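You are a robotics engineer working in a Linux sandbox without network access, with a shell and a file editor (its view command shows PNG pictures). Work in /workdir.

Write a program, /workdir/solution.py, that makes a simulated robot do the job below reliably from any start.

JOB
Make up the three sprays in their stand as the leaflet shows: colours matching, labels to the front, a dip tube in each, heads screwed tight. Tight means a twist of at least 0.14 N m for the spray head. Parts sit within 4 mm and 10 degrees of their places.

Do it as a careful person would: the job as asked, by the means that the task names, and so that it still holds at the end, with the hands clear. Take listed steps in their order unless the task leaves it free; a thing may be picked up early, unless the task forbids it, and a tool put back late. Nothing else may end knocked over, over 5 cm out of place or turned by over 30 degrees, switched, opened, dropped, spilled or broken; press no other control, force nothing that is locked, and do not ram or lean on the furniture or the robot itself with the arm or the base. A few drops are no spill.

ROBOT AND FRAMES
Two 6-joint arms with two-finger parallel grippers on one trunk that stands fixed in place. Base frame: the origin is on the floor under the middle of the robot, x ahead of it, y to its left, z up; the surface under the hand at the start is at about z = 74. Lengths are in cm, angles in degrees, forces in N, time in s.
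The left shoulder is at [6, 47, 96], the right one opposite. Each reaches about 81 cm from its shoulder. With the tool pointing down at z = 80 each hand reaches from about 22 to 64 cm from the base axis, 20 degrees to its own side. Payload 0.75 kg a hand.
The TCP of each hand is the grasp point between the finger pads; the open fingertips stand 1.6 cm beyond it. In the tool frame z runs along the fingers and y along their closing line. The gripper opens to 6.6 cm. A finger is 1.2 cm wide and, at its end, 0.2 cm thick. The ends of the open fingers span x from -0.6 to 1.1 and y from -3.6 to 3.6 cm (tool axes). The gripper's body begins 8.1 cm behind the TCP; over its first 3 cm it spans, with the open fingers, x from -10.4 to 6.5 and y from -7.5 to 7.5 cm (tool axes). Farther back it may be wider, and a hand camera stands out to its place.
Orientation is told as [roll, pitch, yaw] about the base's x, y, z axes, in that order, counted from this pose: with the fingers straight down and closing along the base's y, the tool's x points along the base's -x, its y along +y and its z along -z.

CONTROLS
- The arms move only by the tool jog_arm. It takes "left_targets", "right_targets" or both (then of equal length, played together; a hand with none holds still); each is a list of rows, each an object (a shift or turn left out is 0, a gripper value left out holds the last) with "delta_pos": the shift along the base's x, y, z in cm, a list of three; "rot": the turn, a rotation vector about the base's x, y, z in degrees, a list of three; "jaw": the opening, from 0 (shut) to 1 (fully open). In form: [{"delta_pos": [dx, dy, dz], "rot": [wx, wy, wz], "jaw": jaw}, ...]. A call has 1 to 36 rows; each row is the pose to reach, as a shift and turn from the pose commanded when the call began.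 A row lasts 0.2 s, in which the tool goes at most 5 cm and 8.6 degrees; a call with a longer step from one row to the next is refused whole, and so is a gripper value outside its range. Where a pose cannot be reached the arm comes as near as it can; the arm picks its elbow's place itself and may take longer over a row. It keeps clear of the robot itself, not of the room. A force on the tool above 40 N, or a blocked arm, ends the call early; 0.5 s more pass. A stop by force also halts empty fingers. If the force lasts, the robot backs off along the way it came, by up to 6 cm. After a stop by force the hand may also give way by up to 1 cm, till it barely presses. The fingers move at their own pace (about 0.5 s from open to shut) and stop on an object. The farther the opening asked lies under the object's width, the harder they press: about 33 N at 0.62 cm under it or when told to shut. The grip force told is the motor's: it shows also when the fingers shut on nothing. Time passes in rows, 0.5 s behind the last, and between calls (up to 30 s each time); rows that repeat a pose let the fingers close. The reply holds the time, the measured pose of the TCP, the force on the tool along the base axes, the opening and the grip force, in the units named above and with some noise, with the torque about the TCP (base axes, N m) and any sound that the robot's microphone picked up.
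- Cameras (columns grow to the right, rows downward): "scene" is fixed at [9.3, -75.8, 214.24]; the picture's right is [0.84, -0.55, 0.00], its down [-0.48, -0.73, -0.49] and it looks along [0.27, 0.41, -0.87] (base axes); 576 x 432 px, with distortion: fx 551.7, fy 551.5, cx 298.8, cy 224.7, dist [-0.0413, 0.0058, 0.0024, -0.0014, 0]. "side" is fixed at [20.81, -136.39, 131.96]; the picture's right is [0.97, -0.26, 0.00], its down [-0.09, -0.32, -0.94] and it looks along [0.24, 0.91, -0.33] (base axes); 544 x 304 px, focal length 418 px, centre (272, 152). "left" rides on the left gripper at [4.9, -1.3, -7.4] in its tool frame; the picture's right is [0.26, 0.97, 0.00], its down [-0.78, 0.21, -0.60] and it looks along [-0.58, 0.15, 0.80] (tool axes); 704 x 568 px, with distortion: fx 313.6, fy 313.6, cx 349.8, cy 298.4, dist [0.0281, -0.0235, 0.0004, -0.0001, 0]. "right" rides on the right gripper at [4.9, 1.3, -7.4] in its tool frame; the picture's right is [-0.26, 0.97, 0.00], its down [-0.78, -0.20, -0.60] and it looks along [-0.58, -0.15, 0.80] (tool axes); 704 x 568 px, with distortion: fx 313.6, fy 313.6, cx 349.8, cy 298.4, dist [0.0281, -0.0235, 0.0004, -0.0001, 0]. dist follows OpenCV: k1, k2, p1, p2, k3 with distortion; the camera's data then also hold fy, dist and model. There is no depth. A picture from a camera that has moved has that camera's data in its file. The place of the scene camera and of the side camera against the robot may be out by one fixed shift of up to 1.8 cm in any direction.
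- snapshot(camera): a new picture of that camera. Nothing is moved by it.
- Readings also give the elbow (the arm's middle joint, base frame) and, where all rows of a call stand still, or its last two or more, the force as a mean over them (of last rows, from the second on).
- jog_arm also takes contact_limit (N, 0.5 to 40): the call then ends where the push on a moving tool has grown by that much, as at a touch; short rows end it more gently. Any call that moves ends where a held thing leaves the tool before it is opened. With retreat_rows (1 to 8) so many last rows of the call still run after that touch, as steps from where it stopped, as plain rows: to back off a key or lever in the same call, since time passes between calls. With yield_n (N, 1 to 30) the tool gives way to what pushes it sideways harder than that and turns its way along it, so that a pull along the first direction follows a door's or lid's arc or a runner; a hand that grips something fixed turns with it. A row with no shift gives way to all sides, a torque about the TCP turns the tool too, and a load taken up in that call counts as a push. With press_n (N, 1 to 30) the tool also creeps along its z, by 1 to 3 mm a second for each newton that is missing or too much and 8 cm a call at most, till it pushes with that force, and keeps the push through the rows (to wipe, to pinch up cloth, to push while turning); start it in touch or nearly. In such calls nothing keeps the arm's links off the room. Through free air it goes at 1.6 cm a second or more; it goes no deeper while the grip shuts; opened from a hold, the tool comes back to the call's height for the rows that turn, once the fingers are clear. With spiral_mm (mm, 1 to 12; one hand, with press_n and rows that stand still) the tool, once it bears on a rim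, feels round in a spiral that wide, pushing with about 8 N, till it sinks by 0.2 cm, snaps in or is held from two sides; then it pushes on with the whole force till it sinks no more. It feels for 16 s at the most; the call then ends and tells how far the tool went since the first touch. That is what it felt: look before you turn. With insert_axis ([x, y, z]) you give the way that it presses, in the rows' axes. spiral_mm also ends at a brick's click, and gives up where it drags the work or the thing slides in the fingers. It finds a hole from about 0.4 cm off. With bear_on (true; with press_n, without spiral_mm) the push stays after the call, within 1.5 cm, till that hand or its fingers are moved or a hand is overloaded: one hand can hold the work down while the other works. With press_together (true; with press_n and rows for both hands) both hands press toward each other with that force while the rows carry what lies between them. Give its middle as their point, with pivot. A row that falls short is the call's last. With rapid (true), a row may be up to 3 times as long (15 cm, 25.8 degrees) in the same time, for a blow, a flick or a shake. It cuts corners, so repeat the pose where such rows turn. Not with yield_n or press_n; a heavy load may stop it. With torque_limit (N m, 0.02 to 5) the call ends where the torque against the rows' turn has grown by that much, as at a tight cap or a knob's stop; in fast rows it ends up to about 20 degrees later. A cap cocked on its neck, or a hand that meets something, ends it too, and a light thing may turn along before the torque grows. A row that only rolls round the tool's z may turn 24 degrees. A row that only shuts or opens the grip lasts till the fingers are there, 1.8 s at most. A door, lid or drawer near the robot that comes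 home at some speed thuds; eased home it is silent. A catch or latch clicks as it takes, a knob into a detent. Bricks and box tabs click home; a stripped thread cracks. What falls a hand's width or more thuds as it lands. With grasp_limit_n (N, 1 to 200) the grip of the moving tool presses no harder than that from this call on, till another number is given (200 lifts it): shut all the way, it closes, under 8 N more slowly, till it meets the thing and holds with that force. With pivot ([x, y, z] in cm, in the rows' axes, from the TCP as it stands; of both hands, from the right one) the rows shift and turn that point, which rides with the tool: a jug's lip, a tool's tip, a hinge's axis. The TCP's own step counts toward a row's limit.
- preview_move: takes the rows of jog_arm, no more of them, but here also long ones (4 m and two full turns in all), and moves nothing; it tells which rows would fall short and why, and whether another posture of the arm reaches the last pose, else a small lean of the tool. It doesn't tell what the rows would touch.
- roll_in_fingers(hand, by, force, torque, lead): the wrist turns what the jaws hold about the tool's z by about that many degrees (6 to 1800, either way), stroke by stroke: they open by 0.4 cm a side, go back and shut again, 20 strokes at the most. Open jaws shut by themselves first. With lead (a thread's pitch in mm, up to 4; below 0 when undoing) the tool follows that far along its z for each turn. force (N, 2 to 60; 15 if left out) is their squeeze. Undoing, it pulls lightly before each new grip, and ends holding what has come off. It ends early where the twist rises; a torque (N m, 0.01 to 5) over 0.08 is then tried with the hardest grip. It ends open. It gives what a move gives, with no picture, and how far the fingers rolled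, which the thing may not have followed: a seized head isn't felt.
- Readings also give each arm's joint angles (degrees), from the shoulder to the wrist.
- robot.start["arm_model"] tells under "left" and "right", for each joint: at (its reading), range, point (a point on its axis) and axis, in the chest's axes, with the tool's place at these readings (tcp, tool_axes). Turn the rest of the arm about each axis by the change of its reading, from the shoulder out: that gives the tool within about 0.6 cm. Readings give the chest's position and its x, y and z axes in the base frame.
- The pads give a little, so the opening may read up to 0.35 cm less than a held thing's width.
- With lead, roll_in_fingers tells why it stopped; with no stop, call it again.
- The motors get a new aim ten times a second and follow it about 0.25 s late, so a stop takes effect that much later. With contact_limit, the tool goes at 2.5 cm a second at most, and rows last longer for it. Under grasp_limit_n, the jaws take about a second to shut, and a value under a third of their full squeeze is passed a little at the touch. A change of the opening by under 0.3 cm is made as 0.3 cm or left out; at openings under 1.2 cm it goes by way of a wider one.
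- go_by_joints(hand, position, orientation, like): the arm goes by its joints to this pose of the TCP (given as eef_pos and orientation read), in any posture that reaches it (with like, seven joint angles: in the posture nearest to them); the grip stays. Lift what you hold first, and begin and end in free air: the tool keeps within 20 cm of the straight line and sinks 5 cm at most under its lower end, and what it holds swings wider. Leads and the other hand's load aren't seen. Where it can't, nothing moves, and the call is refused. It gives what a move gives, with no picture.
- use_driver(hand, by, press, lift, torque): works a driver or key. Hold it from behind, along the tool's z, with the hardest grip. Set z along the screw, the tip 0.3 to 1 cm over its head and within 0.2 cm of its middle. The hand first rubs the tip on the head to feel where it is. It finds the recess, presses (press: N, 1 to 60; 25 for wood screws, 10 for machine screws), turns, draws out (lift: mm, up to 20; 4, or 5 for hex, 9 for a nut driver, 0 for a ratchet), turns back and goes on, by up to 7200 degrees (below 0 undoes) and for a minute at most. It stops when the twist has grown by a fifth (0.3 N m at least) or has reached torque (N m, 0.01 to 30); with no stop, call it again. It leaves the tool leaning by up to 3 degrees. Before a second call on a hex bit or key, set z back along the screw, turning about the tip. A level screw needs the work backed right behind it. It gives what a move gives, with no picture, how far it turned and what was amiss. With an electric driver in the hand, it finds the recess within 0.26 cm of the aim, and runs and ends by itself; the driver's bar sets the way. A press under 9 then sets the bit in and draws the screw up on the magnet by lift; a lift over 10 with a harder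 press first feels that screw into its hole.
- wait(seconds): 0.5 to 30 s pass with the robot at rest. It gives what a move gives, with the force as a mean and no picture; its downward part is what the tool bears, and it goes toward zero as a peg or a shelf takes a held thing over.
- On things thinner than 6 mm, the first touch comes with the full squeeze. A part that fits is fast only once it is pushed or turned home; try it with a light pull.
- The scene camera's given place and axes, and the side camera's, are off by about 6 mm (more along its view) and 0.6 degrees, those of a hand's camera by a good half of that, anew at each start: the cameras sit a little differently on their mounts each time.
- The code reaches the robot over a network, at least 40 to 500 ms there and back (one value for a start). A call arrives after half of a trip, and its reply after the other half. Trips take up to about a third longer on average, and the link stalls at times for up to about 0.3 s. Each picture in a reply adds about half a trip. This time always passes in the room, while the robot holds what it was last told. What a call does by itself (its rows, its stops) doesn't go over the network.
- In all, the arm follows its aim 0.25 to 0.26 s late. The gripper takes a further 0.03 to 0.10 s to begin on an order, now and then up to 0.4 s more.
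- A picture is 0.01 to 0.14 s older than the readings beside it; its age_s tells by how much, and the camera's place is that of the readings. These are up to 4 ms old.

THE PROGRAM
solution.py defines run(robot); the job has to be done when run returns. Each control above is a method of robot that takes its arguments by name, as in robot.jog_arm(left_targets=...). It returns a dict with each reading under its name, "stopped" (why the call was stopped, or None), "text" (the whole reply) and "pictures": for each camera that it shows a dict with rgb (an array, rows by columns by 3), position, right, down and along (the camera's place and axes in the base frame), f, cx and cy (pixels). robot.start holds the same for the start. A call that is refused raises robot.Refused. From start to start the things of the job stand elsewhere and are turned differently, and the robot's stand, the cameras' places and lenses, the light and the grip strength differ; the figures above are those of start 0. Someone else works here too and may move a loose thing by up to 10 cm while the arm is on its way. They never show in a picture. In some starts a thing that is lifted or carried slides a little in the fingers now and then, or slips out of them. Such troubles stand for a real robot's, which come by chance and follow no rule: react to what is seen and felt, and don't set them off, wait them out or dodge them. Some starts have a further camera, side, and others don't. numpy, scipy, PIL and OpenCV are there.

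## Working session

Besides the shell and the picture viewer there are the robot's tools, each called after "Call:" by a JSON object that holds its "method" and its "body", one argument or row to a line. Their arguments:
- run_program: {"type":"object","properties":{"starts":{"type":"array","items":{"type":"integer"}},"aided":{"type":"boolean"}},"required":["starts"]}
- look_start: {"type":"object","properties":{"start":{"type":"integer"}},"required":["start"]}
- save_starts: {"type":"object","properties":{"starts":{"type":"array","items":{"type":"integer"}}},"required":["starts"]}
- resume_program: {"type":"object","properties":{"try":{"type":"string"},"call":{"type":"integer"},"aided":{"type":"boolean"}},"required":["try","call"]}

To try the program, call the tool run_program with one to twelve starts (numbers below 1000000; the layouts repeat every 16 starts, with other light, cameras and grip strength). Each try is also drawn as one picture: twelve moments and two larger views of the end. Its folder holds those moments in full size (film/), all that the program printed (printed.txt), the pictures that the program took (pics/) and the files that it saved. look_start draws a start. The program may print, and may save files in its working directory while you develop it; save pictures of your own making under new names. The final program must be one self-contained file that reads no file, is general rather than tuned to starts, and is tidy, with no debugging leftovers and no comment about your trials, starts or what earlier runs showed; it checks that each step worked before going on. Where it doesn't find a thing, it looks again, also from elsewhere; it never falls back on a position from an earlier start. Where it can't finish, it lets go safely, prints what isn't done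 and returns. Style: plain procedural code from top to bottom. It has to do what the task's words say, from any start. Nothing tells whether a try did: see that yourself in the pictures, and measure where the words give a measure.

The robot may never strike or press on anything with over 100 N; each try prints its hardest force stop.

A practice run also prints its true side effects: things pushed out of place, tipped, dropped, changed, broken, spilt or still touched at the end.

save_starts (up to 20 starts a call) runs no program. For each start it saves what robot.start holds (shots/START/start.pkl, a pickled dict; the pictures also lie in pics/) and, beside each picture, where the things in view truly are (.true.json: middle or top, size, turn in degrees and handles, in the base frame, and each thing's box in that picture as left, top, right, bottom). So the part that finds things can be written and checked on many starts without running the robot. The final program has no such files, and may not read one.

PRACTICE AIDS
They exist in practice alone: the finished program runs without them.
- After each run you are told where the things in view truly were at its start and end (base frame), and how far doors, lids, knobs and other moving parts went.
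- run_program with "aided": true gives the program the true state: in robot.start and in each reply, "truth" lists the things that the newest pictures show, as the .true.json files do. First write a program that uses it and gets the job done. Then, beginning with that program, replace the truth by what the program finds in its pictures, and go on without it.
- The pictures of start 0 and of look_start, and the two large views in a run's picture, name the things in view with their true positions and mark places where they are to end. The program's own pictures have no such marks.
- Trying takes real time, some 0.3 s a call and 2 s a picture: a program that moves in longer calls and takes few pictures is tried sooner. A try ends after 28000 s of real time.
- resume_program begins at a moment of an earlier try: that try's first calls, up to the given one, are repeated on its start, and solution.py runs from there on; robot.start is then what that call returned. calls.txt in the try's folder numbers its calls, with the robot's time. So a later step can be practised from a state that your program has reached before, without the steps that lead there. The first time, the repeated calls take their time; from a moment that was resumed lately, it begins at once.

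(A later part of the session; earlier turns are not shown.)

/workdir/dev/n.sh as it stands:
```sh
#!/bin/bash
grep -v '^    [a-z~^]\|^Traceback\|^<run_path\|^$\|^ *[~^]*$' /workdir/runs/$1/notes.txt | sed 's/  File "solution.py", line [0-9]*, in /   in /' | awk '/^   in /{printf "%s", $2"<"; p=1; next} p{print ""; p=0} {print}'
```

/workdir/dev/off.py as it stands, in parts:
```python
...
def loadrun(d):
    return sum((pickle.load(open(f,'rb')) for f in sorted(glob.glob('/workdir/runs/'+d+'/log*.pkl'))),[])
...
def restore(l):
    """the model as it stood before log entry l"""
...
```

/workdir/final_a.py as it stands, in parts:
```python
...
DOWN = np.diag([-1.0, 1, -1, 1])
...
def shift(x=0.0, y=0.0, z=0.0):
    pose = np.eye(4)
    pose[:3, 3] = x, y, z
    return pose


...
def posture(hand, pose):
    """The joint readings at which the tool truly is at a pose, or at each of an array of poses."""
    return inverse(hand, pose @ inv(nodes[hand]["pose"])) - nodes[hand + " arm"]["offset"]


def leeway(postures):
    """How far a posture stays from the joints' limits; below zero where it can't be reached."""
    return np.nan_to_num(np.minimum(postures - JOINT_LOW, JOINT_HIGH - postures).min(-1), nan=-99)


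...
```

```bash
cd /workdir && dev/n.sh 027_start164 | cut -c1-220 | head -120
```

```text
c27 t36 pull left 1 6 [54.13  9.24] to [47.06  2.17] yaw 11 cost 62.6 left 8.1 tilt 30
   #8 c31 l aim<grasp<pull<draw_stand_closer: s(356 0.79 0.5) bb(29 0.90 0.4)
   #9 c35 l aim<grasp<pull<draw_stand_closer: s(248 1.00 0.4)
c37 t85 pulled [-3.29 -3.49  0.  ] [-0.6, 30.1, 1.2] 4.96 None
c38 t89 pulled [-0.18  0.32  0.  ] [1.0, 31.7, 0.6] 4.96 None
   #10 c44 l pull<draw_stand_closer: s(254 0.86 1.8) bb(58 0.69 0.5) dt3(22 1.00 0.6)
c44 t95 pull right 1 8 [47.79  1.8 ] to [ 47.79 -12.2 ] yaw 17 cost 50.9 left 6.1 tilt 30
   #11 c48 r aim<grasp<pull<draw_stand_closer: s(378 0.68 0.7) bb(32 1.00 0.4)
   #12 c51 r aim<grasp<pull<draw_stand_closer: s(322 0.78 0.7)
c53 t124 pulled [ 1.55 -2.49 -0.  ] [2.3, 22.2, -10.0] 4.96 None
c54 t127 pulled [-0.07  0.21 -0.  ] [-1.9, 16.2, -6.8] 4.93 None
   #13 c60 r pull<draw_stand_closer: s(333 0.80 1.7) gh(60 0.99 0.5) ph(30 0.98 0.1)
c60 t134 pull right 0 3 [ 48.94 -12.48] to [ 47.46 -10.99] yaw 10 cost 43.5 left 5.8 tilt 0
   #14 c63 r aim<grasp<pull<draw_stand_closer: s(338 0.79 1.1) gh(25 0.98 0.3)
   #15 c66 r aim<grasp<pull<draw_stand_closer: s(383 0.85 2.1)
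c68 t151 pulled [-0.56  0.91  0.  ] [-1.6, -12.8, 0.0] 4.99 None
c69 t152 pulled [ 0.26 -0.52  0.  ] [-4.9, -11.0, -8.9] 4.93 None
   #16 c75 r pull<draw_stand_closer: s(241 0.80 0.3) gh(106 0.98 0.4) ph(33 0.98 0.4)
c75 t158 pull right 2 3 [ 47.24 -10.48] to [ 47.08 -12.36] yaw -1 cost 44.7 left 6.5 tilt 30
   #17 c78 r aim<grasp<pull<draw_stand_closer: s(339 0.74 0.5)
   #18 c82 r aim<grasp<pull<draw_stand_closer: s(302 0.71 0.8)
c84 t177 pulled [ 0.57 -0.92  0.  ] [15.6, 17.6, -9.8] 4.96 None
c85 t178 pulled [ 0.52 -0.54  0.  ] [11.9, 18.0, -7.7] 4.93 None
   #19 c91 r pull<draw_stand_closer: s(456 0.92 2.5)
c91 t185 pull right 0 7 [ 46.61 -12.47] to [48.14 -6.91] yaw -31 cost 40.0 left 8.6 tilt 0
   #20 c94 r aim<grasp<pull<draw_stand_closer: s(194 0.61 0.4)
   #21 c97 r aim<grasp<pull<draw_stand_closer: s(294 0.42 0.7)
c99 t204 pulled [0.67 0.31 0.  ] [-17.0, -21.3, -1.6] 5.02 None
   #22 c105 r pull<draw_stand_closer: s(448 0.95 2.3) bb(14 0.68 0.1) gb(17 1.00 0.1)
c105 t210 pull right 1 3 [47.71 -5.95] to [47.71 -9.95] yaw -25 cost 36.4 left 6.3 tilt 22
   #23 c108 r aim<grasp<pull<draw_stand_closer: s(346 0.71 0.6)
   #24 c111 r aim<grasp<pull<draw_stand_closer: s(337 0.77 0.5)
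c113 t225 pulled [ 0.89 -1.52  0.  ] [13.6, 26.7, -9.1] 4.93 None
c114 t227 pulled [ 0.67 -0.63 -0.  ] [5.4, 24.0, -7.2] 4.96 None
c115 t229 pulled [ 0.67 -0.63 -0.  ] [-12.2, 11.6, 1.1] 4.93 None
c116 t231 pulled [ 0.62 -0.59 -0.  ] [-15.4, 15.3, 6.9] 4.93 None
   #25 c122 r pull<draw_stand_closer: s(395 0.88 0.8) bb(80 1.00 0.8) gb(20 1.00 0.2) dt1(29 0.98 0.2) dt2(21 0.98 0.8) dt3(37 0.93 0.3)
c122 t237 pull left 0 4 [46.95 -9.38] to [45.59 -5.73] yaw -37 cost 28.8 left 6.0 tilt 22
   #26 c126 l aim<grasp<pull<draw_stand_closer: s(238 0.85 0.6)
   #27 c129 l aim<grasp<pull<draw_stand_closer: s(225 0.78 1.4)
c131 t261 pulled [0.04 0.25 0.  ] [7.8, -15.1, -11.8] 4.93 None
   #28 c137 l pull<draw_stand_closer: s(325 0.82 0.4) gh(63 0.96 0.4)
c137 t268 carry pink bottle left bottle to None [ 36. -14.] cost 12.1 tilt 45
   #29 c140 l aim<grasp<pick<pick: bb(63 0.90 0.4) gb(52 0.88 0.4) pb(67 1.00 0.4) dt1(80 0.99 0.4) dt2(73 1.00 0.7) dt3(23 0.98 0.7)
   #30 c144 l aim<grasp<pick<pick: bb(91 0.23 0.1) gb(56 0.93 0.8) pb(105 0.77 0.7) dt1(108 0.98 0.6) dt2(85 0.99 0.4)
   #31 c148 l pick<pick: bb(80 0.88 0.7) gb(89 0.94 0.6) pb(69 0.90 1.2) dt1(53 0.99 0.4) dt2(80 0.97 0.6)
   #32 c152 l lower<place<place: s(156 0.98 0.7) pb(58 1.00 1.8) gh(127 1.00 0.7)
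   #33 c155 r aim<lower<place<place: s(145 0.89 0.3) bb(21 1.00 0.3) pb(72 0.99 0.9) ph(12 1.00 0.2)
   #34 c157 l aim<lower<place<place: s(159 0.98 0.3) pb(60 0.98 1.0) gh(128 1.00 0.4)
   #35 c160 r aim<lower<place<place: s(146 0.88 0.2) bb(27 1.00 0.2) pb(70 0.99 0.7) ph(12 1.00 0.1)
   #36 c162 l aim<lower<place<place: s(185 0.92 0.9) pb(60 0.98 0.3) gh(102 1.00 1.0)
   #37 c166 r is_in_line<lower<place<place: s(144 0.88 0.2) bb(23 0.90 0.1) pb(68 0.99 0.4) ph(12 1.00 0.1)
   #38 c168 l is_in_line<lower<place<place: s(166 0.93 0.6) pb(62 0.97 0.3) gh(101 0.99 0.6)
c168 t317 lowered pink bottle [ 0.27 -0.08  0.14  0.13  0.25 -0.02] True
        true [35.0, -14.2, 81.1] y-106.0 t0 z[74.0, 88.2] | est-true [ 1.17  0.02 -0.02] y1.1 t0.3
   #39 c173 l place<place: s(266 0.94 0.8) pb(64 1.00 0.1) gh(94 0.99 0.5)
c173 t322 placed pink bottle [ 0.03 -0.04  0.21  0.11  0.23 -0.  ]
        true [35.1, -14.2, 81.1] y-105.0 t0 z[74.0, 88.2] | est-true [ 1.09  0.04 -0.  ] y0.2 t0.0
c173 t322 carry pink bottle right bottle to stand [11.2  0. ] cost 1.2 tilt 15
   #40 c177 r aim<grasp<pick<pick: s(200 0.97 0.5) pb(60 1.00 0.5)
   #41 c181 r aim<grasp<pick<pick: s(205 0.85 0.9) pb(72 1.00 0.4)
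   #42 c185 r pick<pick: s(208 0.99 0.9) pb(53 0.89 0.9)
   #43 c189 r lower<place<place: s(183 0.80 1.0) pb(51 0.98 1.0) gh(57 0.95 0.4)
   #44 c192 l aim<lower<place<place: s(117 0.98 0.5) pb(61 0.98 0.2) gh(47 0.99 0.3)
   #45 c194 r aim<lower<place<place: s(183 0.79 0.3) pb(50 0.98 0.5) gh(57 0.95 0.2)
   #46 c198 l aim<lower<place<place: s(112 0.97 0.1) pb(61 0.98 0.6) gh(47 1.00 0.2)
   #47 c200 r aim<lower<place<place: s(210 0.78 0.5) pb(50 0.97 0.3) gh(59 0.97 0.4)
   #48 c205 l is_in_line<lower<place<place: s(113 0.93 0.2) pb(30 0.92 0.2) gh(47 1.00 0.4)
   #49 c207 r is_in_line<lower<place<place: s(211 0.78 0.8) pb(51 0.91 0.8) gh(74 0.94 0.1)
c207 t375 lowered pink bottle [ 0.6   0.08 -0.17  0.14  0.49 -0.03] True
        true [54.2, -12.5, 82.4] y-37.0 t2 z[75.2, 89.5] | est-true [ 1.17  0.34 -0.13] y1.3 t0.5
   #50 c212 r place<place: s(211 0.84 0.5) pb(62 0.97 0.7) bh(19 1.00 0.3) gh(80 0.99 0.4) ph(67 0.92 0.2)
c212 t381 placed pink bottle [-0.02  0.07 -0.35  0.01 -0.01 -0.  ]
        true [53.9, -12.6, 82.3] y-37.0 t0 z[75.2, 89.4] | est-true [ 1.12  0.18 -0.  ] y1.1 t0.1
c212 t381 carry green bottle left bottle to stand [0. 0.] cost 8.8 tilt -30
   #51 c216 l aim<grasp<pick<pick: gb(98 0.97 0.4) dt2(95 0.99 0.5)
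   #52 c221 l aim<grasp<pick<pick: gb(123 0.97 0.8) dt2(15 0.97 0.3)
   #53 c225 l pick<pick: gb(105 0.95 0.6) dt2(20 1.00 0.8)
   #54 c228 l lower<place<place: s(41 1.00 0.3) gb(104 0.96 0.5) bh(23 0.90 0.2) gh(104 1.00 0.3) ph(50 0.95 0.2)
   #55 c231 r aim<lower<place<place: s(295 0.62 0.5) bb(57 0.89 0.1) gb(104 1.00 0.4) pb(40 0.72 0.9) gh(79 0.83 0.7) dt1(11 0.53 0.1) dt3(17 0.30 0.1)
   #56 c233 l aim<lower<place<place: s(39 1.00 0.0) gb(102 0.93 0.8) bh(23 0.90 0.1) gh(104 0.99 0.2) ph(50 0.96 0.1)
   #57 c237 r aim<lower<place<place: s(287 0.61 0.3) bb(57 0.89 0.1) gb(104 1.00 0.6) pb(40 0.74 0.4) gh(79 0.84 0.5) dt1(11 0.43 0.1) dt3(16 0.32 0.1)
   #58 c239 l aim<lower<place<place: s(45 1.00 1.5) gb(101 0.98 0.5) bh(24 0.86 0.2) gh(109 0.98 0.7) ph(47 0.98 0.3)
   #59 c244 r is_in_line<lower<place<place: s(246 0.55 0.2) bb(57 0.92 0.1) gb(67 1.00 0.4) pb(40 0.74 0.3) gh(79 0.86 0.5) dt1(11 0.31 0.1) dt3(30 0.29 0.1)
   #60 c246 l is_in_line<lower<place<place: s(80 0.98 0.3) gb(102 0.98 0.3) pb(37 1.00 0.1) gh(114 0.96 0.7) ph(29 0.57 0.1)
c246 t434 lowered green bottle [-0.33 -0.37  0.02  0.05 -0.06  0.04] True
        true [44.8, -6.1, 82.3] y-35.0 t1 z[75.2, 89.5] | est-true [1.11 0.18 0.04] y-0.5 t0.5
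   #61 c251 l place<place: s(90 0.92 0.4) gb(90 1.00 0.8) pb(49 0.98 0.8) gh(65 0.98 0.9)
c251 t440 placed green bottle [ 0.09 -0.11 -0.44 -0.05 -0.06 -0.  ]
        true [44.8, -6.1, 82.3] y-36.0 t0 z[75.2, 89.4] | est-true [ 1.02  0.16 -0.  ] y0.0 t0.1
c251 t440 carry blue bottle left bottle to stand [-11.2   0. ] cost 0.3 tilt 8
   #62 c255 l aim<grasp<pick<pick: s(62 0.63 0.7) bb(72 1.00 0.6) dt3(90 0.99 0.5)
   #63 c258 l aim<grasp<pick<pick: s(56 0.25 0.3) bb(82 0.99 0.7) dt3(127 0.94 0.5)
   #64 c262 l pick<pick: s(64 0.66 0.5) bb(63 0.96 0.8) dt1(63 0.98 1.3) dt3(89 0.99 0.9)
   #65 c265 l lower<place<place: s(104 1.00 0.3) bb(64 0.92 0.7) gb(42 0.98 0.6)
   #66 c268 r aim<lower<place<place: s(106 0.97 0.9) bb(64 1.00 0.8) gb(26 0.99 0.6) pb(19 1.00 0.1) bh(42 0.96 0.3) gh(59 0.96 0.1) ph(29 0.97 0.2)
   #67 c270 l aim<lower<place<place: s(105 1.00 0.2) bb(67 0.95 0.6) gb(42 0.98 0.3)
   #68 c273 r aim<lower<place<place: s(107 0.95 0.4) bb(64 1.00 0.4) gb(26 0.98 0.3) pb(18 1.00 0.0) bh(42 0.98 0.2) gh(59 0.96 0.1) ph(29 0.99 0.2)
   #69 c275 l aim<lower<place<place: s(106 1.00 0.1) bb(61 0.97 0.5) gb(26 1.00 0.1)
   #70 c278 r aim<lower<place<place: s(106 0.97 0.4) bb(60 0.97 0.7) gb(26 0.98 0.2) pb(18 1.00 0.0) bh(42 0.94 0.1) gh(59 0.96 0.1) ph(29 0.97 0.2)
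   #71 c280 l aim<lower<place<place: s(106 1.00 1.9) bb(61 0.97 0.4) gb(27 1.00 0.5)
   #72 c285 r is_in_line<lower<place<place: s(87 0.97 0.4) bb(32 0.96 0.6) gb(26 1.00 0.2) pb(18 1.00 0.0) bh(42 0.95 0.1) gh(59 0.96 0.1) ph(29 0.97 0.1)
   #73 c287 l is_in_line<lower<place<place: s(125 0.98 1.0) bb(58 0.95 0.5) gb(25 1.00 0.2)
c287 t486 lowered blue bottle [ 0.2  -0.24 -0.1   0.15 -0.12 -0.16] True
        true [35.7, 0.4, 82.3] y-37.0 t1 z[75.2, 89.5] | est-true [ 1.1  -0.   -0.16] y1.4 t0.3
   #74 c292 l place<place: s(111 1.00 0.9) bb(59 0.93 0.3) gb(23 0.96 0.3) dt2(38 1.00 0.3)
c292 t492 placed blue bottle [ 0.09  0.09 -0.25  0.04 -0.06 -0.  ]
        true [35.7, 0.5, 82.3] y-37.0 t0 z[75.2, 89.4] | est-true [ 1.08  0.   -0.01] y1.2 t0.1
c292 t492 carry dip tube 3 left tube to blue bottle [0. 0.] cost 15.5 tilt -15
c292 t492 STAGED grip 0
   #75 c296 l aim<grasp<pick<pick: dt1(34 0.97 0.5) dt2(23 1.00 0.2) dt3(56 0.99 0.7)
   #76 c301 l aim<grasp<pick<pick: dt1(17 1.00 0.6) dt3(84 0.99 0.5)
   #77 c306 l aim<grasp<pick<pick: dt1(16 0.97 0.3) dt3(83 0.98 0.6)
   #78 c311 l aim<grasp<pick<pick: dt1(16 0.97 0.5) dt3(83 0.98 0.6)
   #79 c317 l pick<pick: dt1(52 0.99 0.6) dt2(61 1.00 0.9) dt3(107 0.99 1.4)
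c317 t520 slant 9
   #80 c320 l lower<place<place: s(119 0.99 0.3) bb(27 1.00 0.1) pb(23 1.00 0.3) gh(13 0.00 0.0) dt3(109 0.99 1.5)
   #81 c322 l aim<lower<place<place: s(117 0.99 0.1) bb(27 1.00 0.1) pb(23 1.00 0.2) gh(13 0.00 0.0) dt3(108 0.99 0.4)
c322 t527 slant 9
   #82 c325 l aim<lower<place<place: s(116 0.99 0.6) bb(28 1.00 0.2) pb(23 1.00 0.2) gh(12 0.00 0.0) dt3(107 0.99 0.1)
```

```bash
cd /workdir && cat src/p5_motion.py
```

```text
# ---------------------------------------------------------------- motion

PLAY = np.array([0.2, 1.2, 0.35, 0.2, 0.2, 0.22])
JOINT_SWEEP = np.array([0.9, 0.9, 0.7, 0.3, 0.35, 0.15])
OPEN, FINGERTIP = 6.6, 1.6
CHART_SIZE = (70, 150)
CELLS = box(15 + np.arange(CHART_SIZE[0]), np.arange(CHART_SIZE[1]) - 90, [TABLE])


def sag(q):
    """How far the joints hang behind their aim under the arm's weight."""
    reach = UPPER_ARM * math.sin(math.radians(q[1] + CRANK)) + FOREARM * math.sin(math.radians(q[1] + q[2]))
    return np.array([0, 0.037 * reach - 0.35, 0, 0, 0.15, 0])


def posture(hand, pose):
    """The joint readings at which the tool truly is at a pose, or at each of an array of poses."""
    return inverse(hand, pose @ inv(nodes[hand]["pose"])) - nodes[hand + " arm"]["offset"]


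def leeway(postures):
    """How far a posture stays from the joints' limits; below zero where it can't be reached."""
    return np.nan_to_num(np.minimum(postures - JOINT_LOW, JOINT_HIGH - postures).min(-1), nan=-99)


def load_balls(name, in_tool):
    balls = nodes[name]["balls"]
    return np.c_[apply(in_tool, balls[:, :3]), balls[:, 3]]


def carried(hand):
    return [load_balls(name, inv(world(hand)) @ world(name)) for name in things() if hand in lineage(name)]


def arm_balls(hand, postures, balls):
    """Centres and radii of the balls given in the tool frame, then of those that cover the arm."""
    frames = arm_frames(hand, np.atleast_2d(postures) + nodes[hand + " arm"]["offset"])
    tool = frames[6] @ nodes[hand]["pose"]
    centres = balls[:, :3] @ tool[:, :3, :3].transpose(0, 2, 1) + tool[:, None, :3, 3]
    shoulder, elbow, wrist = (frames[i][:, None, :3, 3] for i in (1, 2, 4))
    share = np.linspace(0, 0.85, 6)[:, None]
    links = [elbow + share * (wrist - elbow), elbow + share[1:] * (shoulder - elbow)]
    return np.concatenate([centres] + links, 1), np.r_[balls[:, 3], np.full(11, 4.5)]


def cells_at(points):
    return tuple(np.clip(np.rint(points[..., k] - CELLS[0, k]), 0, CHART_SIZE[k] - 1).astype(int) for k in (0, 1))


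def ground(points):
    return TABLE + state["heights"][cells_at(points)]


def box_distance(piece, points):
    out = abs(points - piece["middle"]) - piece["half"]
    return norm(np.maximum(out, 0), axis=-1) + np.minimum(out.max(-1), 0)


def room(centres, radii, ignore=()):
    """For each set of balls, the least distance to the robot's deck, to the table and to the things on it."""
    least = box_distance(DECK, centres) - 1
    if TABLE not in ignore:
        least = np.minimum(least, centres[..., 2] - ground(centres))
    for name in things():
        if name not in ignore and not set(lineage(name)) & {*HANDS}:
            local = apply(inv(world(name)), centres)
            least = np.min([least] + [box_distance(piece, local) for piece in nodes[name]["parts"]], 0)
    return (least - radii).min(-1)


def clearance(hand, postures, balls, ignore=(), alone=False):
    centres, radii = arm_balls(hand, postures, balls)
    least = room(centres, radii, ignore)
    if not alone:
        other = OTHER[hand]
        far, far_radii = arm_balls(other, joints(other), np.vstack([hand_balls(OPEN)] + carried(other)))
        apart = (cdist(centres.reshape(-1, 3), far[0]) - far_radii).min(1).reshape(len(centres), -1) - radii
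        least = np.minimum(least, apart.min(1) - 2)
    return least


def sweep(first, second):
    return norm((second - first) * JOINT_SWEEP)


def route(hand, goal, margin=2.0):
    """Postures that lead to goal with room to spare, or None. Near the ends, the room that these have is enough."""
    balls = np.vstack([hand_balls(finger_gap(hand))] + carried(hand))
    ends = np.array([joints(hand), goal])
    at_ends, grace = clearance(hand, ends, balls), 0

    def is_clear(postures):
        from_ends = cdist(postures * JOINT_SWEEP, ends * JOINT_SWEEP)
        needed = np.minimum((at_ends - 0.25 + 0.15 * np.maximum(from_ends - grace, 0)).min(1), margin)
        return clearance(hand, postures, balls) >= needed

    def is_open(first, second):
        between = np.linspace(first, second, 2 + int(sweep(first, second) / 1.5))
        return is_clear(between[::6]).all() and is_clear(between).all()

    if is_open(*ends):
        return [goal]
    stops = []
    for pose in forward(hand, ends + nodes[hand + " arm"]["offset"]):
        inward = (SHOULDER[hand] - pose[:3, 3]) * (1, 1, 0) / norm((SHOULDER[hand] - pose[:3, 3])[:2])
        stops += [posture(hand, shift(*(back * inward + (0, 0, up))) @ pose) for up in (0, 3, 6, 10, 15, 20) for back in (0, 4, 10)]
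    stops = [q for q in stops if leeway(q) > 0]
    for count, spread, grace in ((25, 8, 0), (50, 15, 8), (80, 30, 16)):
        guesses = np.linspace(*ends, count) + state["chance"].normal(size=(count, 6)) * spread * (0.7, 1, 1, 1, 1.2, 1.5)
        stops += list(np.clip(guesses, JOINT_LOW + 2, JOINT_HIGH - 2))
        stops = [q for q, clear in zip(stops, is_clear(np.array(stops))) if clear]
        points = np.array([*ends, *stops])
        cost = cdist(points * JOINT_SWEEP, points * JOINT_SWEEP)
        queue, done, checks = [(0.0, 0.0, (0,))], set(), 0
        while queue and checks < 2500:
            _, spent, path = heapq.heappop(queue)
            if path[-1] in done:
                continue
            checks += 1
            if len(path) > 1 and not is_open(points[path[-2]], points[path[-1]]):
                continue
            if path[-1] == 1:
                return list(points[list(path[1:])])
            done.add(path[-1])
            for k in set(range(len(points))) - done:
                total = spent + cost[path[-1], k] + 3
                heapq.heappush(queue, (total + 1.5 * cost[k, 1], total, path + (k,)))
    return None


def jog(hand, postures, pace=4.0, gap=None, touch=False, first_rows=(), **options):
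    """Drive the arm through postures at pace cm a row, leading each joint by its play.

    Returns why the robot stopped early, or None."""
    path = [joints(hand)]
    for q in postures:
        path += list(np.linspace(path[-1], q, 2 + int(sweep(path[-1], q) / 0.3))[1:])
    slack, aims = state["slack"][hand], []
    for before, q in zip(path[:1] + path, path):
        slack = np.clip(slack - 10 * (q - before), -PLAY, PLAY) if aims else slack
        aims.append(q - sag(q) - slack)
    poses, kept = forward(hand, np.array(aims)), [0]
    for k in range(2, len(aims)):
        step = difference(poses[kept[-1]], poses[k])
        if norm(forward(hand, path[k])[:3, 3] - forward(hand, path[kept[-1]])[:3, 3]) > pace \
                or norm(step[3:]) > 4.8 or norm(step[:3]) > 8.2 or sweep(path[kept[-1]], path[k]) > 2 * pace:
            kept.append(k - 1)
    kept.append(len(aims) - 1)
    for first in range(0, len(kept) - 1, 35):
        chunk = kept[first:first + 36]
        rows = [{"delta_pos": (poses[k] - poses[chunk[0]])[:3, 3].tolist(),
                 "rot": rotation_vector(poses[k][:3, :3] @ poses[chunk[0]][:3, :3].T).tolist()} for k in chunk[1:]]
        if gap is not None:
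            rows[0]["jaw"] = gap / OPEN
        reply = state["robot"].jog_arm(**{hand + "_targets": [*first_rows, *rows]}, **options)
        take_reading(reply)
        if reply["stopped"] or "out of reach" in reply["text"]:
            state["slack"] = {side: -sag(joints(side)) for side in HANDS}
            return reply["stopped"] or "out of reach"
    moved = abs(joints(hand) - path[0]) > 0.25
    left_over = joints(hand) - sag(joints(hand)) - aims[-1]
    state["slack"][hand] = left_over if touch else np.where(moved, slack, np.clip(left_over, -PLAY, PLAY))
    return None


def straight(first, second):
    """Poses along the straight way between two poses of the tool."""
    step = difference(first, second)
    count = 1 + int(max(norm(step[3:]), norm(step[:3]) / 5))
    return np.array([first @ nudge(step * k / count) for k in range(1, count + 1)])


def follow(hand, poses, pace=2.0, **options):
    postures = posture(hand, poses)
    if leeway(postures).min() < -6 or any(sweep(*pair) > 12 for pair in zip([joints(hand), *postures], postures)):
        raise Trouble("the way is out of the %s arm's reach" % hand)
    return jog(hand, postures, pace, **options)


def slide(hand, pose, pace=2.0, **options):
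    return follow(hand, straight(world(hand), pose), pace, **options)


def is_at(hand, pose, within):
    """Whether the tool is near a pose; the height of a held thing matters less than its place."""
    error = (pose - world(hand))[:3, 3] * (1, 1, 0.4 if held(hand) else 1)
    return norm(error) < within and norm(difference(world(hand), pose)[:3]) < 0.6 + 3 * within


def settle(hand, pose, within=0.15):
    """Go straight to pose, though not into the table, and take out what the soft joints leave over."""
    balls = hand_balls(finger_gap(hand))
    pose = shift(z=(TABLE - 0.1 + balls[:, 3] - apply(pose, balls[:, :3])[:, 2]).max(initial=0)) @ pose
    if not held(hand) and room(apply(pose, balls[:, :3]), balls[:, 3]) < -1:
        raise Trouble("there is no room for the %s hand" % hand)
    for _ in range(3):
        if slide(hand, pose):
            raise Trouble("the %s hand met something" % hand)
        if is_at(hand, pose, within):
            break


def travel(hand, pose, gap=None):
    """Go to a pose by a clear way."""
    goal = posture(hand, pose)
    postures = route(hand, goal) if leeway(goal) > -6 else None
    if postures is None:
        raise Trouble("no clear way for the %s hand" % hand)
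    if jog(hand, postures, 2.5 if held(hand) else 4.0, gap):
        raise Trouble("the %s hand was stopped on its way" % hand)


def park(hand):
    parked = shift(28, SHOULDER[hand][1], 106) @ DOWN
    if norm(difference(world(hand), parked)[3:]) > 3:
        travel(hand, parked)


def relax(hand):
    """Take the aim back to where the hand is, so that it no longer pushes."""
    jog(hand, [joints(hand)])


def set_fingers(hand, gap, force=200):
    row = {"jaw": gap / OPEN}
    take_reading(state["robot"].jog_arm(**{hand + "_targets": [row] * 3}, grasp_limit_n=force))
```

```bash
cd /workdir && ls runs/027_start164 && cat dev/off.py && for r in $(ls -d runs/*start{132,148,116,100,68,52,36} 2>/dev/null); do echo $r; dev/n.sh $(basename $r) 2>/dev/null | grep -E ' pull |TROUBLE' | cut -c1-200 | head -12; done
```

```text
calls.pkl
calls.txt
film
film.png
log0.pkl
log1.pkl
notes.txt
pics
printed.txt
solution.py
"""offline loading of the solution's parts"""
import sys,glob,pickle,os
sys.path.insert(0,'/workdir/dev')
from lm import mont
for f in sorted(glob.glob('/workdir/src/p*.py'))+['/workdir/dev/aid.py']: exec(compile(open(f).read(),f,'exec'),globals())
class Fake:
    n=0
    class Refused(Exception): pass
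    def __init__(s,start): s.start=start
def loadrun(d):
    return sum((pickle.load(open(f,'rb')) for f in sorted(glob.glob('/workdir/runs/'+d+'/log*.pkl'))),[])
def pic(l):
    p=dict(l['pic'])
    if 'jpg' in p: p['rgb']=np.ascontiguousarray(cv2.imdecode(p['jpg'],1)[...,::-1])
    return p
def beginlog(L):
    st=dict(L[0]['read']); st['pictures']={}
    base=L[0]['read']
    for h in HANDS:
        l=[l for l in L if l['cam']==h][0]; p=dict(l['pic'])
        Q=lambda r: np.array(r[h+'_joint angles'])[[0,1,3,4,5,6]]
        C=forward(h,Q(base))@inv(forward(h,Q(l['read'])))@camera_pose(p)
        p.update(position=C[:3,3],right=C[:3,0],down=C[:3,1],along=C[:3,2]); st['pictures'][h]=p
    begin(Fake(st))
_SH={}
def restore(l):
    """the model as it stood before log entry l"""
    M=l['model']; nodes.clear(); nodes.update({n:dict(d) for n,d in M['nodes'].items()}); state.update(setbacks=0); state.update(M.get('more',{}))
    state.update(robot=Fake(None),cov=M['cov'].copy(),slack=dict(M['slack']),chance=np.random.default_rng(0),truth=l.get('truth'))
    if 'read' in l: state['reading']=l['read']
    for n,d in nodes.items():
        if 'kind' in d:
            k=d['kind'],d['colour']
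            for q,v in dict(laid=0,turned=0.,way=1,tight=False,undone=False).items(): d.setdefault(q,v)
            if k not in _SH: p=shape_of(*k); _SH[k]=p,shape_balls(p),shape_skin(p[:-2 if k[0]=='tube' else None],d['paint'])
            d['parts'],d['balls'],d['skin']=_SH[k]
def drawfits(view,fs,sc=1,gain=1.2,polys=()):
    im=cv2.resize((255*np.clip(view['image']/255.,0,1)**(1/gain)).astype(np.uint8),None,fx=sc,fy=sc,interpolation=cv2.INTER_CUBIC)
    for p in polys: cv2.polylines(im,[np.int32((p+.5)*sc)],True,(0,255,255))
    for f in fs:
        if f is None: continue
        for p,g in zip(f['marks']['pixel'],f['hits']):
            p=(p+.5)*sc-.5; cv2.circle(im,(int(round(p[0])),int(round(p[1]))),1,(255,255,0) if g else (255,0,0),-1)
    return im
def cropfit(view,f,sc=2,w=400,h=400,fs=None):
    S=f['marks']['pixel']; c=((S.max(0)+S.min(0))/2).astype(int); im=np.pad(drawfits(view,fs or [f],sc),((h,h),(w,w),(0,0)))
    return im[sc*c[1]+h//2:sc*c[1]+h*3//2,sc*c[0]+w//2:sc*c[0]+w*3//2][::-1,::-1]
def addall():
    add_thing('stand','stand')
    for k,c in enumerate(COLOURS): add_thing(c+' bottle','bottle',c); add_thing(c+' head','head',c); add_thing('dip tube %d'%(k+1),'tube')
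runs/015_start36
runs/017_start52
c27 t42 pull left 0 4 [54.12  9.33] to [48.21  8.81] yaw 9 cost 62.2 left 11.8 tilt 8
c44 t88 pull right 0 12 [48.69  9.3 ] to [43.78 -5.32] yaw 57 cost 52.0 left 6.9 tilt 22
c66 t135 pull right 2 6 [44.72 -4.64] to [40.86 -1.5 ] yaw 82 cost 46.6 left 6.4 tilt 30
c88 t174 pull left 2 4 [39.06 -0.67] to [36.24 -0.65] yaw 99 cost 32.8 left 6.0 tilt 0
c109 t211 pull right 0 4 [35.62 -0.59] to [35.1  -6.31] yaw 92 cost 27.0 left 5.8 tilt 0
runs/021_start68
c27 t38 pull left 0 6 [54.19  9.27] to [46.41  4.48] yaw 23 cost 59.4 left 10.3 tilt 8
c43 t86 pull right 0 9 [47.46  5.19] to [43.49 -6.19] yaw 56 cost 45.3 left 5.8 tilt 15
c58 t118 pull right 2 10 [44.14 -5.44] to [36.93  1.67] yaw 100 cost 41.6 left 6.7 tilt 30
c82 t158 pull left 2 3 [35.17  1.98] to [35.42  5.75] yaw 95 cost 33.5 left 6.1 tilt 0
c86 t173 TROUBLE the stand is not where it was
c113 t211 pull right 1 3 [43.3  -2.14] to [39.43 -3.17] yaw 99 cost 35.1 left 6.0 tilt 22
c134 t246 pull right 1 3 [39.48 -2.95] to [36.65 -5.78] yaw 97 cost 30.3 left 6.5 tilt 8
c465 t686 TROUBLE the fingers did not close on the dip tube 2
runs/022_start100
c27 t45 pull left 0 6 [54.18  9.39] to [46.39  4.59] yaw 23 cost 59.8 left 10.3 tilt 8
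c43 t107 pull right 0 8 [46.99  5.15] to [46.37 -3.64] yaw 58 cost 46.3 left 6.0 tilt 15
c58 t143 pull right 2 8 [46.79 -3.39] to [41.35  1.68] yaw 92 cost 47.7 left 6.0 tilt 45
c62 t158 TROUBLE the right hand met something
c90 t205 pull right 0 3 [46.89 -3.26] to [44.78 -6.65] yaw 57 cost 45.7 left 6.2 tilt 0
c104 t230 pull right 2 10 [45.33 -5.84] to [38.08  1.56] yaw 101 cost 40.3 left 6.2 tilt 30
c121 t274 pull right 0 5 [37.78  0.43] to [36.09 -6.33] yaw 88 cost 30.5 left 6.6 tilt 0
c352 t689 TROUBLE the blue bottle is not where it was
c384 t745 TROUBLE the blue bottle is not where it was
c416 t802 TROUBLE the blue bottle is not where it was
c448 t858 TROUBLE the blue bottle is not where it was
c473 t905 TROUBLE the right hand was stopped on its way
runs/023_start116
c27 t36 pull left 0 5 [54.24  9.21] to [47.04  6.31] yaw 17 cost 60.6 left 10.6 tilt 8
c48 t94 pull right 0 9 [47.5   6.97] to [47.04 -2.68] yaw 58 cost 50.1 left 7.1 tilt 22
c65 t127 pull right 0 5 [47.56 -2.38] to [43.31 -9.14] yaw 57 cost 46.7 left 10.7 tilt 0
c79 t146 pull right 2 5 [43.94 -7.63] to [41.85 -3.51] yaw 77 cost 44.5 left 6.4 tilt 30
c95 t175 pull left 2 5 [41.43 -3.82] to [37.83 -2.15] yaw 95 cost 36.3 left 6.4 tilt 15
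c114 t207 pull right 1 3 [37.44 -2.18] to [35.44 -5.65] yaw 92 cost 30.3 left 6.6 tilt 8
c481 t691 TROUBLE the dip tube 2 did not go into its seat
c506 t729 TROUBLE the way is out of the left arm's reach
c530 t770 TROUBLE the dip tube 2 is not where it was
c546 t789 TROUBLE the stand is not where it was
c577 t831 TROUBLE the dip tube 2 is not to be seen
c604 t868 TROUBLE the dip tube 2 is not to be seen
runs/024_start132
c27 t42 pull left 0 6 [54.17  9.27] to [46.4   4.49] yaw 23 cost 59.6 left 10.3 tilt 8
c53 t111 pull right 0 9 [47.84  5.48] to [43.87 -5.93] yaw 57 cost 47.2 left 6.2 tilt 15
c82 t160 pull right 2 7 [44.74 -4.93] to [40.11 -0.9 ] yaw 87 cost 45.8 left 6.1 tilt 30
c101 t201 pull right 1 4 [37.82  0.04] to [36.27 -5.76] yaw 89 cost 33.5 left 7.2 tilt 15
runs/025_start148
c27 t43 pull left 0 6 [54.21  9.32] to [46.43  4.53] yaw 23 cost 59.7 left 10.3 tilt 8
c44 t104 pull right 0 7 [47.38  5.26] to [44.4  -2.93] yaw 51 cost 44.6 left 5.8 tilt 15
c59 t138 pull right 0 3 [45.02 -2.61] to [44.   -5.81] yaw 55 cost 44.7 left 6.4 tilt 0
c73 t159 pull right 2 10 [44.28 -5.09] to [37.08  1.93] yaw 99 cost 44.2 left 7.0 tilt 30
c88 t197 pull right 0 5 [36.23  1.54] to [35.38 -6.15] yaw 89 cost 29.4 left 6.4 tilt 0
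c261 t498 TROUBLE STAGED dip tube 3 at [53.34  0.85]
c492 t855 TROUBLE STAGED blue head at [ 49.63 -10.97]
c579 t992 TROUBLE there is no room for the right hand
c623 t1070 TROUBLE STAGED green head at [ 35.19 -26.96]
c765 t1300 TROUBLE the green bottle is not where it was
c791 t1344 TROUBLE the green bottle is not where it was
c817 t1388 TROUBLE the green bottle is not where it was
```

```bash
cd /workdir && cat src/p6s_survey.py
```

```text
# ---------------------------------------------------------------- finding things

SURVEY = {"left": ((40, 44, 109, -90), (28, 36, 107, -20), (34, 26, 109, -65), (33, 15, 109, 0)),
          "right": ((34, -55, 104, 90), (27, -42, 106, 10), (30, -28, 108, 35), (34, -15, 109, 20))}
# The ways in which a thing can rest, over the table top, and how far its tilt and height may differ from them.
# The second is flat on its side; those with a tilt of over 10 degrees are for a thing that has fallen against something.
RESTS = {"stand": [(EYE, 0.1, 0.03)],
         "bottle": [(shift(z=0.7), 0.7, 0.4), (shift(z=2) @ turn(0, 90), 3, 0.3), (shift(z=3) @ turn(1, 90), 3, 0.3),
                    (shift(z=3.8) @ turn(0, 90), 13, 1.3), (shift(z=1.5) @ turn(0, 35), 15, 1.2)],
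         "head": [(shift(z=2.2), 0.7, 0.15)] + [(shift(z=z) @ turn(0, side), tilt, tilt / 12) for side in (95, -95)
                                                for z, tilt in ((1.8, 5), (3, 18))] + [(shift(z=0.3), 1, 0.4)],
         "tube": [(shift(z=0.8), 1, 0.1), (shift(z=0.4) @ turn(0, 86), 3, 0.4), (shift(z=1.5) @ turn(0, 70), 15, 1.5)]}


def add_thing(name, kind, colour=None):
    parts = shape_of(kind, colour)
    paint = colour or ("grey" if kind == "stand" else "white")
    add_node(name, None, EYE, np.ones(6), kind=kind, colour=colour, paint=paint, parts=parts, balls=shape_balls(parts),
             skin=shape_skin(parts[:-2 if kind == "tube" else None], paint),
             found=False, front=0, laid=0, turned=0.0, way=1, tight=False, undone=False)


def filled(view, polygons, margin):
    mask = np.zeros(view["image"].shape[:2], np.uint8)
    for polygon in polygons:
        cv2.fillConvexPoly(mask, np.int32(np.clip(polygon, -20000, 20000)), 1)
    return cv2.dilate(mask, np.ones((2 * margin + 1,) * 2, np.uint8)) > 0


def evidence(view, paint):
    """For each pixel, from 1 where it shows a thing of this paint that is not yet known, to -1 where it shows the table."""
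    like, bare, others = likeness(paint, view["image"]), likeness("table or wood", view["image"]), screens(view)
    if paint == "white":
        red, _, blue = np.moveaxis(view["image"], -1, 0) + 12
        tints = np.uint8(np.clip(128 + 300 * np.log(blue / red), 0, 255))
        like = like * ramp(np.float32(cv2.absdiff(tints, cv2.medianBlur(tints, 71))), 10, 22)
    if paint == "grey":
        top = cv2.findNonZero(cv2.erode(np.uint8(bare > 0.5), np.ones((9, 9), np.uint8)))
        like = like * filled(view, [] if top is None else [cv2.convexHull(top)], 4)
    out = like - (1 - like) * (0.25 + 0.75 * bare)
    out[(filled(view, [polygon for _, _, polygon in others], 4) | view["glare"] & (paint == "white")) & (out < 0)] = 0
    out[filled(view, [polygon for piece, _, polygon in others if paint in (piece["paint"], "white", "grey")], 4)] = 0
    return np.pad(cv2.GaussianBlur(out, (0, 0), 1.5)[1:-1, 1:-1], 1)


def coverage(ballot, skin, poses):
    """The sum of a view's votes under a shape, for each of its poses."""
    lens, camera, votes = ballot
    poses = (inv(camera) @ poses).astype(np.float32)
    points = poses[:, :3, :3] @ np.float32(skin[0].T) + poses[:, :3, 3:]
    depth = np.maximum(points[:, 2], 3)
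    areas = np.maximum(-(poses[:, :3, :3] @ np.float32(skin[1].T) * points).sum(1), 0) / depth ** 3
    columns, rows = (np.clip(points[:, k] / depth * lens[k, k] + lens[k, 2] + 0.5, 0, votes.shape[1 - k] - 1).astype(int) for k in (0, 1))
    return (votes[rows, columns] * areas).sum(1) * lens[0, 0] ** 2


def search(ballots, skin, rest, tried):
    """The pose in the first view, away from places already tried, at which a resting shape gets the most votes, or None."""
    (lens, camera, votes), chance, count = ballots[0], state["chance"], 1500
    rows, columns = np.nonzero(votes > 0.5)
    if len(rows) < 25:
        return None
    rest = shift(*-apply(rest, skin[0].mean(0))[:2], TABLE) @ rest
    pixels = chance.choice(np.c_[columns, rows, np.ones(len(rows))], count)
    rays = pixels @ inv(lens).T @ camera[:3, :3].T
    yaws, anchors = chance.uniform(0, 360, count), apply(rest, chance.choice(skin[0], count))
    hits = camera[:3, 3] + rays * (anchors[:, 2:] - camera[2, 3]) / np.minimum(rays[:, 2:], -0.01)
    guesses = np.c_[(hits - (turn(2, yaws)[:, :3, :3] @ anchors[:, :, None])[:, :, 0])[:, :2], yaws]
    for spread in (1.2, 0.7, 0.4, 0.2, 0):
        guesses = guesses[(abs(guesses[:, :2] - TABLE_MIDDLE) < (22, 66)).all(1) & (abs(flat(guesses)[:, None] - tried) > 3.5).all(1)]
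        if not len(guesses):
            return None
        poses = turn(2, guesses[:, 2]) @ rest
        poses[:, :2, 3] += guesses[:, :2]
        scores = sum(coverage(ballot, skin, poses) for ballot in ballots)
        guesses = np.repeat(guesses[np.argsort(-scores)[:15]], 20, 0)
        guesses += chance.normal(size=guesses.shape) * spread * (1, 1, 15) * (np.arange(len(guesses)) % 20 > 0)[:, None]
    return poses[scores.argmax()] if scores.max() > 20 else None


def support(name, views, reach=36):
    """Track a thing through views. Returns by how many its outline points found outnumber those missed.

    Any straight edge can pass for one side of a tube, so a tube counts only if both its sides are found."""
    balance = 0
    for view in views:
        take_reading(view["reading"])
        result = track(view, name, reach)
        if result:
            worth = ramp(result["weakest"], 0.15, 0.45) if nodes[name]["kind"] == "tube" and not nodes[name]["parent"] else 1
            balance += result["good"] * worth * (result["surprise"] < 6) - result["missed"]
    return balance


def seats(name):
    """The places that a thing is made for and that are free, as the parent and the pose in it."""
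    kind, colour = nodes[name]["kind"], nodes[name]["colour"]
    if kind == "bottle" and "stand" in things():
        return [("stand", shift((COLOURS.index(colour) - 1) * PITCH, 0, POCKET_FLOOR))]
    standing = [bottle for bottle in things("bottle") if nodes[bottle]["parent"] == "stand"]
    if kind == "tube":
        return [(bottle, TUBE_SEAT) for bottle in standing if family(bottle) == [bottle]]
    return [(bottle, shift(z=HEAD_LOOSE)) for bottle in standing if kind == "head" and nodes[bottle]["colour"] == colour]


def guess_places(name, views, ballots, tried):
    """The best guesses at where a thing rests, each as its support in one view, its weight, that view and the model with it."""
    memory, guesses, is_tube = remember(), [], nodes[name]["kind"] == "tube"
    for k, view in enumerate(views):
        for places, (rest, tilt, height) in zip(tried, RESTS[nodes[name]["kind"]]):
            # Much passes for a tube in one view, so all views vote on tubes.
            pose = search(ballots[k:] + ballots[:k] if is_tube else [ballots[k]], nodes[name]["skin"], rest, places)
            if pose is not None:
                reset_node(name, None, pose, np.zeros(6))
                unsettle(name, shift(*middle(name)), (tilt, tilt, 15, 3, 3, height))
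                nodes[name]["found"] = True
                places += [flat(middle(name))] * is_tube
                guesses.append((support(name, [view], 9), 0.6 if tilt > 10 else 1, view, remember()))
                recall(memory)
    return sorted((guess for guess in guesses if guess[0] > 0), key=lambda guess: -guess[0] * guess[1])[:7]


def guess_seats(name):
    """The guesses that a thing is in one of its seats, or a tube in the socket next to another one."""
    memory, guesses, kind = remember(), [], nodes[name]["kind"]
    places = [(parent, pose @ turn(2, yaw), 0.15) for parent, pose in seats(name) for yaw in range(0, 360 if kind == "head" else 1, 30)]
    row = np.array([world(tube)[:3, 3] for tube in things("tube") if in_socket(tube) and kind == "tube"])
    for foot, yaw in itertools.product(row, range(0, 360, 12)):
        pose = shift(*foot) @ turn(2, yaw) @ shift(SOCKET_PITCH)
        if (abs(norm(row - pose[:3, 3], axis=1)[:, None] - (SOCKET_PITCH, 2 * SOCKET_PITCH)).min(1) < 0.7).all():
            places.append((None, pose, 0.5))
    for parent, pose, doubt in places:
        reset_node(name, parent, pose, (1, 1, 10, doubt, doubt, 0.3 if kind == "head" else 0.05))
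        nodes[name]["found"] = True
        guesses.append((0, 1.5, {"hand": "right"}, remember()))
    recall(memory)
    return guesses


def find(name, views):
    """Search views for a thing, and keep the guess that all of them bear out best."""
    nodes[name].update(found=False, front=0)
    before, ballots, best, kind = remember(), [], (25, None), nodes[name]["kind"]
    # A tube that no hand has taken from its socket is sought upright only, at first.
    tried = [[] for _ in RESTS[kind][:1 if kind == "tube" and "hold" not in nodes[name] and state["setbacks"] < 4 else None]]
    for view in views:
        take_reading(view["reading"])
        ballots.append((view["lens"], world(view["camera"]), evidence(view, nodes[name]["paint"])))
    for _ in range(4 if kind == "tube" else 1):
        recall(before)
        for balance, weight, first, memory in guess_places(name, views, ballots, tried) + guess_seats(name):
            recall(memory)
            balance += support(name, sorted((view for view in views if view is not first), key=lambda view: view["hand"] != first["hand"]))
            if balance * weight > best[0]:
                best = balance * weight, remember()
        if best[0] > 50:
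            break
    recall(best[1] or before)
    if nodes[name]["front"] < 0:
        flip(name)


def chart(views):
    """Map where the table is bare, and how high boards and the leaflet stand on it."""
    bare, low, white = np.zeros((3, len(CELLS)), bool)
    for view in views:
        take_reading(view["reading"])
        pixels, shown = locate(view, CELLS)
        image, hidden = cv2.blur(view["image"], (3, 3)), filled(view, [polygon for _, _, polygon in screens(view)], 2)
        shown[shown] = ~hidden[tuple(np.int32(pixels[shown, ::-1].T))]
        for cells, paint in ((bare, "table"), (low, "table or wood"), (white, "white")):
            cells[shown] |= likeness(paint, sample(image, pixels[shown])) > 0.8
    bare, low, white = (cells.reshape(CHART_SIZE) for cells in (bare, low, white))
    bare, low = ndimage.binary_opening(bare, np.ones((2, 2))), ndimage.binary_opening(low, np.ones((3, 3)))
    within = (CELLS[:, 0] > 45).reshape(CHART_SIZE) & (low.sum(0) > 8)
    leaflet = ndimage.binary_opening(ndimage.binary_closing(white & within, np.ones((5, 5))) & ~low, np.ones((4, 4)))
    heights = ndimage.maximum_filter(np.minimum(2.2 * np.cumsum(leaflet, 0), 28), 3)
    for board in patches(ndimage.binary_opening(low & ~bare, np.ones((2, 2)))):
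        heights = np.maximum(heights, 0.8 * board)
    free = next(patches(bare), bare) & (heights == 0)
    state.update(heights=heights, free=ndimage.distance_transform_edt(np.pad(free, 1))[1:-1, 1:-1] - 0.5)


def patches(cells):
    """The large connected patches of cells, the largest first, each filled out to its convex hull."""
    labels = ndimage.label(cells)[0]
    sizes = np.bincount(labels.ravel())[1:]
    for label in np.argsort(-sizes)[:(sizes > 25).sum()] + 1:
        hull = cv2.convexHull(cv2.findNonZero(np.uint8(labels == label)))
        yield cv2.fillConvexPoly(np.zeros(CHART_SIZE, np.uint8), hull, 1) > 0


def may_be_covered(name):
    """Whether a tube is in a bottle whose head is unaccounted for, and so may be on top of it."""
    parent = nodes[name]["parent"]
    return nodes[name]["kind"] == "tube" and parent is not None and nodes[parent]["colour"] + " head" in lost()


def take_stock(views):
    """Find the things that are not known, or that the views show to be no longer where they were."""
    for kind in KINDS:
        for name in things(kind):
            if nodes[name]["parent"] not in HANDS and not may_be_covered(name):
                memory = remember()
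                loosen(name, 2, 0.3)
                if support(name, views) < (-30 if nodes[name]["parent"] else -5):
                    recall(memory)
                    nodes[name]["found"] = False
    # Bottles hide each other, so each is sought once more when the others are known.
    missing = [name for name in lost() if not nodes[name]["found"]]
    for kind in ("stand", "bottle", "bottle", "head", "tube"):
        for name in missing:
            if nodes[name]["kind"] == kind:
                find(name, views)


def survey():
    """Look over the table; from somewhat other places each time. A hand with a load stays put, unless a thing is lost."""
    resting = [hand for hand in HANDS if held(hand) and not lost()]
    views = [photograph(hand) for hand in resting]
    for hand in [hand for hand in HANDS if hand not in resting]:
        if not resting:
            park(OTHER[hand])
        for place in SURVEY[hand]:
            *place, yaw = place + (variety(4) - variety(4)) * (1.3, 2.2, 0.4, 9)
            pose = shift(*place) @ turn(2, yaw) @ DOWN
            q = posture(hand, pose)
            if leeway(q) > 0 and clearance(hand, q, np.vstack([hand_balls(OPEN)] + carried(hand))) > 1.5 and route(hand, q):
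                travel(hand, pose)
                views.append(photograph(hand))
    reading = state["reading"]
    take_stock(views)
    if not resting:
        chart(views)
    take_reading(reading)
```

```bash
cd /workdir && cat dev/mock.py | head -120; cat > /tmp/r.py <<'E'
exec(open('/workdir/dev/off.py').read())
L=loadrun('027_start164'); restore(L[20])
for z in (93,94.1,98.1):
  for d in np.arange(52,62,.5):
    p=shift(6+d*.8,-47+d*.6,z)@DOWN
    print(z,d,round(float(leeway(posture('right',p))),1),end=' | ')
  print()
E
python3 /tmp/r.py
```

```text
exec(open('/workdir/dev/off.py').read())
def setq(h,q):
    r=dict(state['reading']); r[h+'_joint angles']=[q[0],q[1],0,*q[2:]]; take_reading(r)
def jog(hand,postures,pace=4.,gap=None,touch=False,first_rows=(),**o):
    P_=[joints(hand),*postures]; state['reading']=dict(state['reading']); state['reading']['time_s']+=.8+.2*sum(sweep(a,b) for a,b in zip(P_,P_[1:]))/pace/1.5
    if gap: state['reading'][hand+'_finger_gap']=gap
    if 'torque_limit' in o:
        n=held(hand); r0=wrist_room(hand,joints(hand))
        for q in postures:
            setq(hand,q)
            if nodes[n]['way']>0 and nodes[n]['turned']-wrist_room(hand,q)+r0>=735: return 'torque'
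    setq(hand,postures[-1])
def set_fingers(hand,gap,force=200):
    state['reading']=dict(state['reading']); state['reading']['time_s']+=2
    if gap==0:
        n=sys._getframe(1).f_locals['name']; gap=HOLDS[nodes[n]['hold']]['width']
    state['reading'][hand+'_finger_gap']=gap
def look(h):
    state['reading']=dict(state['reading']); state['reading']['time_s']+=1.2; state['looks']+=1
    for n in things():
        if 'front' in nodes[n] and sys._getframe(1).f_code.co_name=='read_front': nodes[n]['front']+=1
    v=dict(hand=h,camera=h+' camera',lens=np.array([[313.6,0,349.8],[0,313.6,298.4],[0,0,1]]),image=np.zeros((568,704,1),np.uint8))
    def cnt(n): return len(outline(v,nodes[n]['parts'],inv(world(v['camera']))@world(n),screens(v,[n]))['slope'])
    class Lazy(dict):
        def __missing__(s,n): s[n]=dict(sound=True,missed=0) if cnt(n)>=12 else None; return s[n]
    return Lazy()
def note(*a):
    if a[0] in('carry','pull','TROUBLE'): print('  t%.0f'%state['reading']['time_s'],*a)
if sys.argv[0].endswith('mock.py'):
  for k in map(int,sys.argv[1:]):
    restore(pickle.load(open('/workdir/dev/w_%d.pkl'%k,'rb'))); state['looks']=0; state['setbacks']=0; t0=time.time()
    print('== layout',k,'stand',world('stand')[:2,3],'%.0f'%heading(world('stand')[:3,0]),'over %.1f'%overreach(*stand_place()))
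    try:
        for i in range(60):
            if not next_step(): break
    except Trouble as e: print('  TROUBLE',e); print(traceback.format_exc(limit=-4))
    print('  done t%.0f looks %d cpu %.0f over %.1f'%(state['reading']['time_s'],state['looks'],time.time()-t0,overreach(*stand_place())))
93 52.0 32.7 | 93 52.5 30.8 | 93 53.0 28.6 | 93 53.5 26.2 | 93 54.0 23.8 | 93 54.5 21.2 | 93 55.0 18.3 | 93 55.5 15.3 | 93 56.0 12.0 | 93 56.5 8.2 | 93 57.0 3.8 | 93 57.5 -1.8 | 93 58.0 -10.9 | 93 58.5 -99.0 | 93 59.0 -99.0 | 93 59.5 -99.0 | 93 60.0 -99.0 | 93 60.5 -99.0 | 93 61.0 -99.0 | 93 61.5 -99.0 | 
94.1 52.0 31.4 | 94.1 52.5 29.2 | 94.1 53.0 26.9 | 94.1 53.5 24.5 | 94.1 54.0 21.9 | 94.1 54.5 19.2 | 94.1 55.0 16.2 | 94.1 55.5 13.0 | 94.1 56.0 9.4 | 94.1 56.5 5.3 | 94.1 57.0 0.2 | 94.1 57.5 -7.0 | 94.1 58.0 -99.0 | 94.1 58.5 -99.0 | 94.1 59.0 -99.0 | 94.1 59.5 -99.0 | 94.1 60.0 -99.0 | 94.1 60.5 -99.0 | 94.1 61.0 -99.0 | 94.1 61.5 -99.0 | 
98.1 52.0 24.4 | 98.1 52.5 21.9 | 98.1 53.0 19.2 | 98.1 53.5 16.3 | 98.1 54.0 13.2 | 98.1 54.5 9.8 | 98.1 55.0 5.8 | 98.1 55.5 1.0 | 98.1 56.0 -5.5 | 98.1 56.5 -99.0 | 98.1 57.0 -99.0 | 98.1 57.5 -99.0 | 98.1 58.0 -99.0 | 98.1 58.5 -99.0 | 98.1 59.0 -99.0 | 98.1 59.5 -99.0 | 98.1 60.0 -99.0 | 98.1 60.5 -99.0 | 98.1 61.0 -99.0 | 98.1 61.5 -99.0 | 
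```

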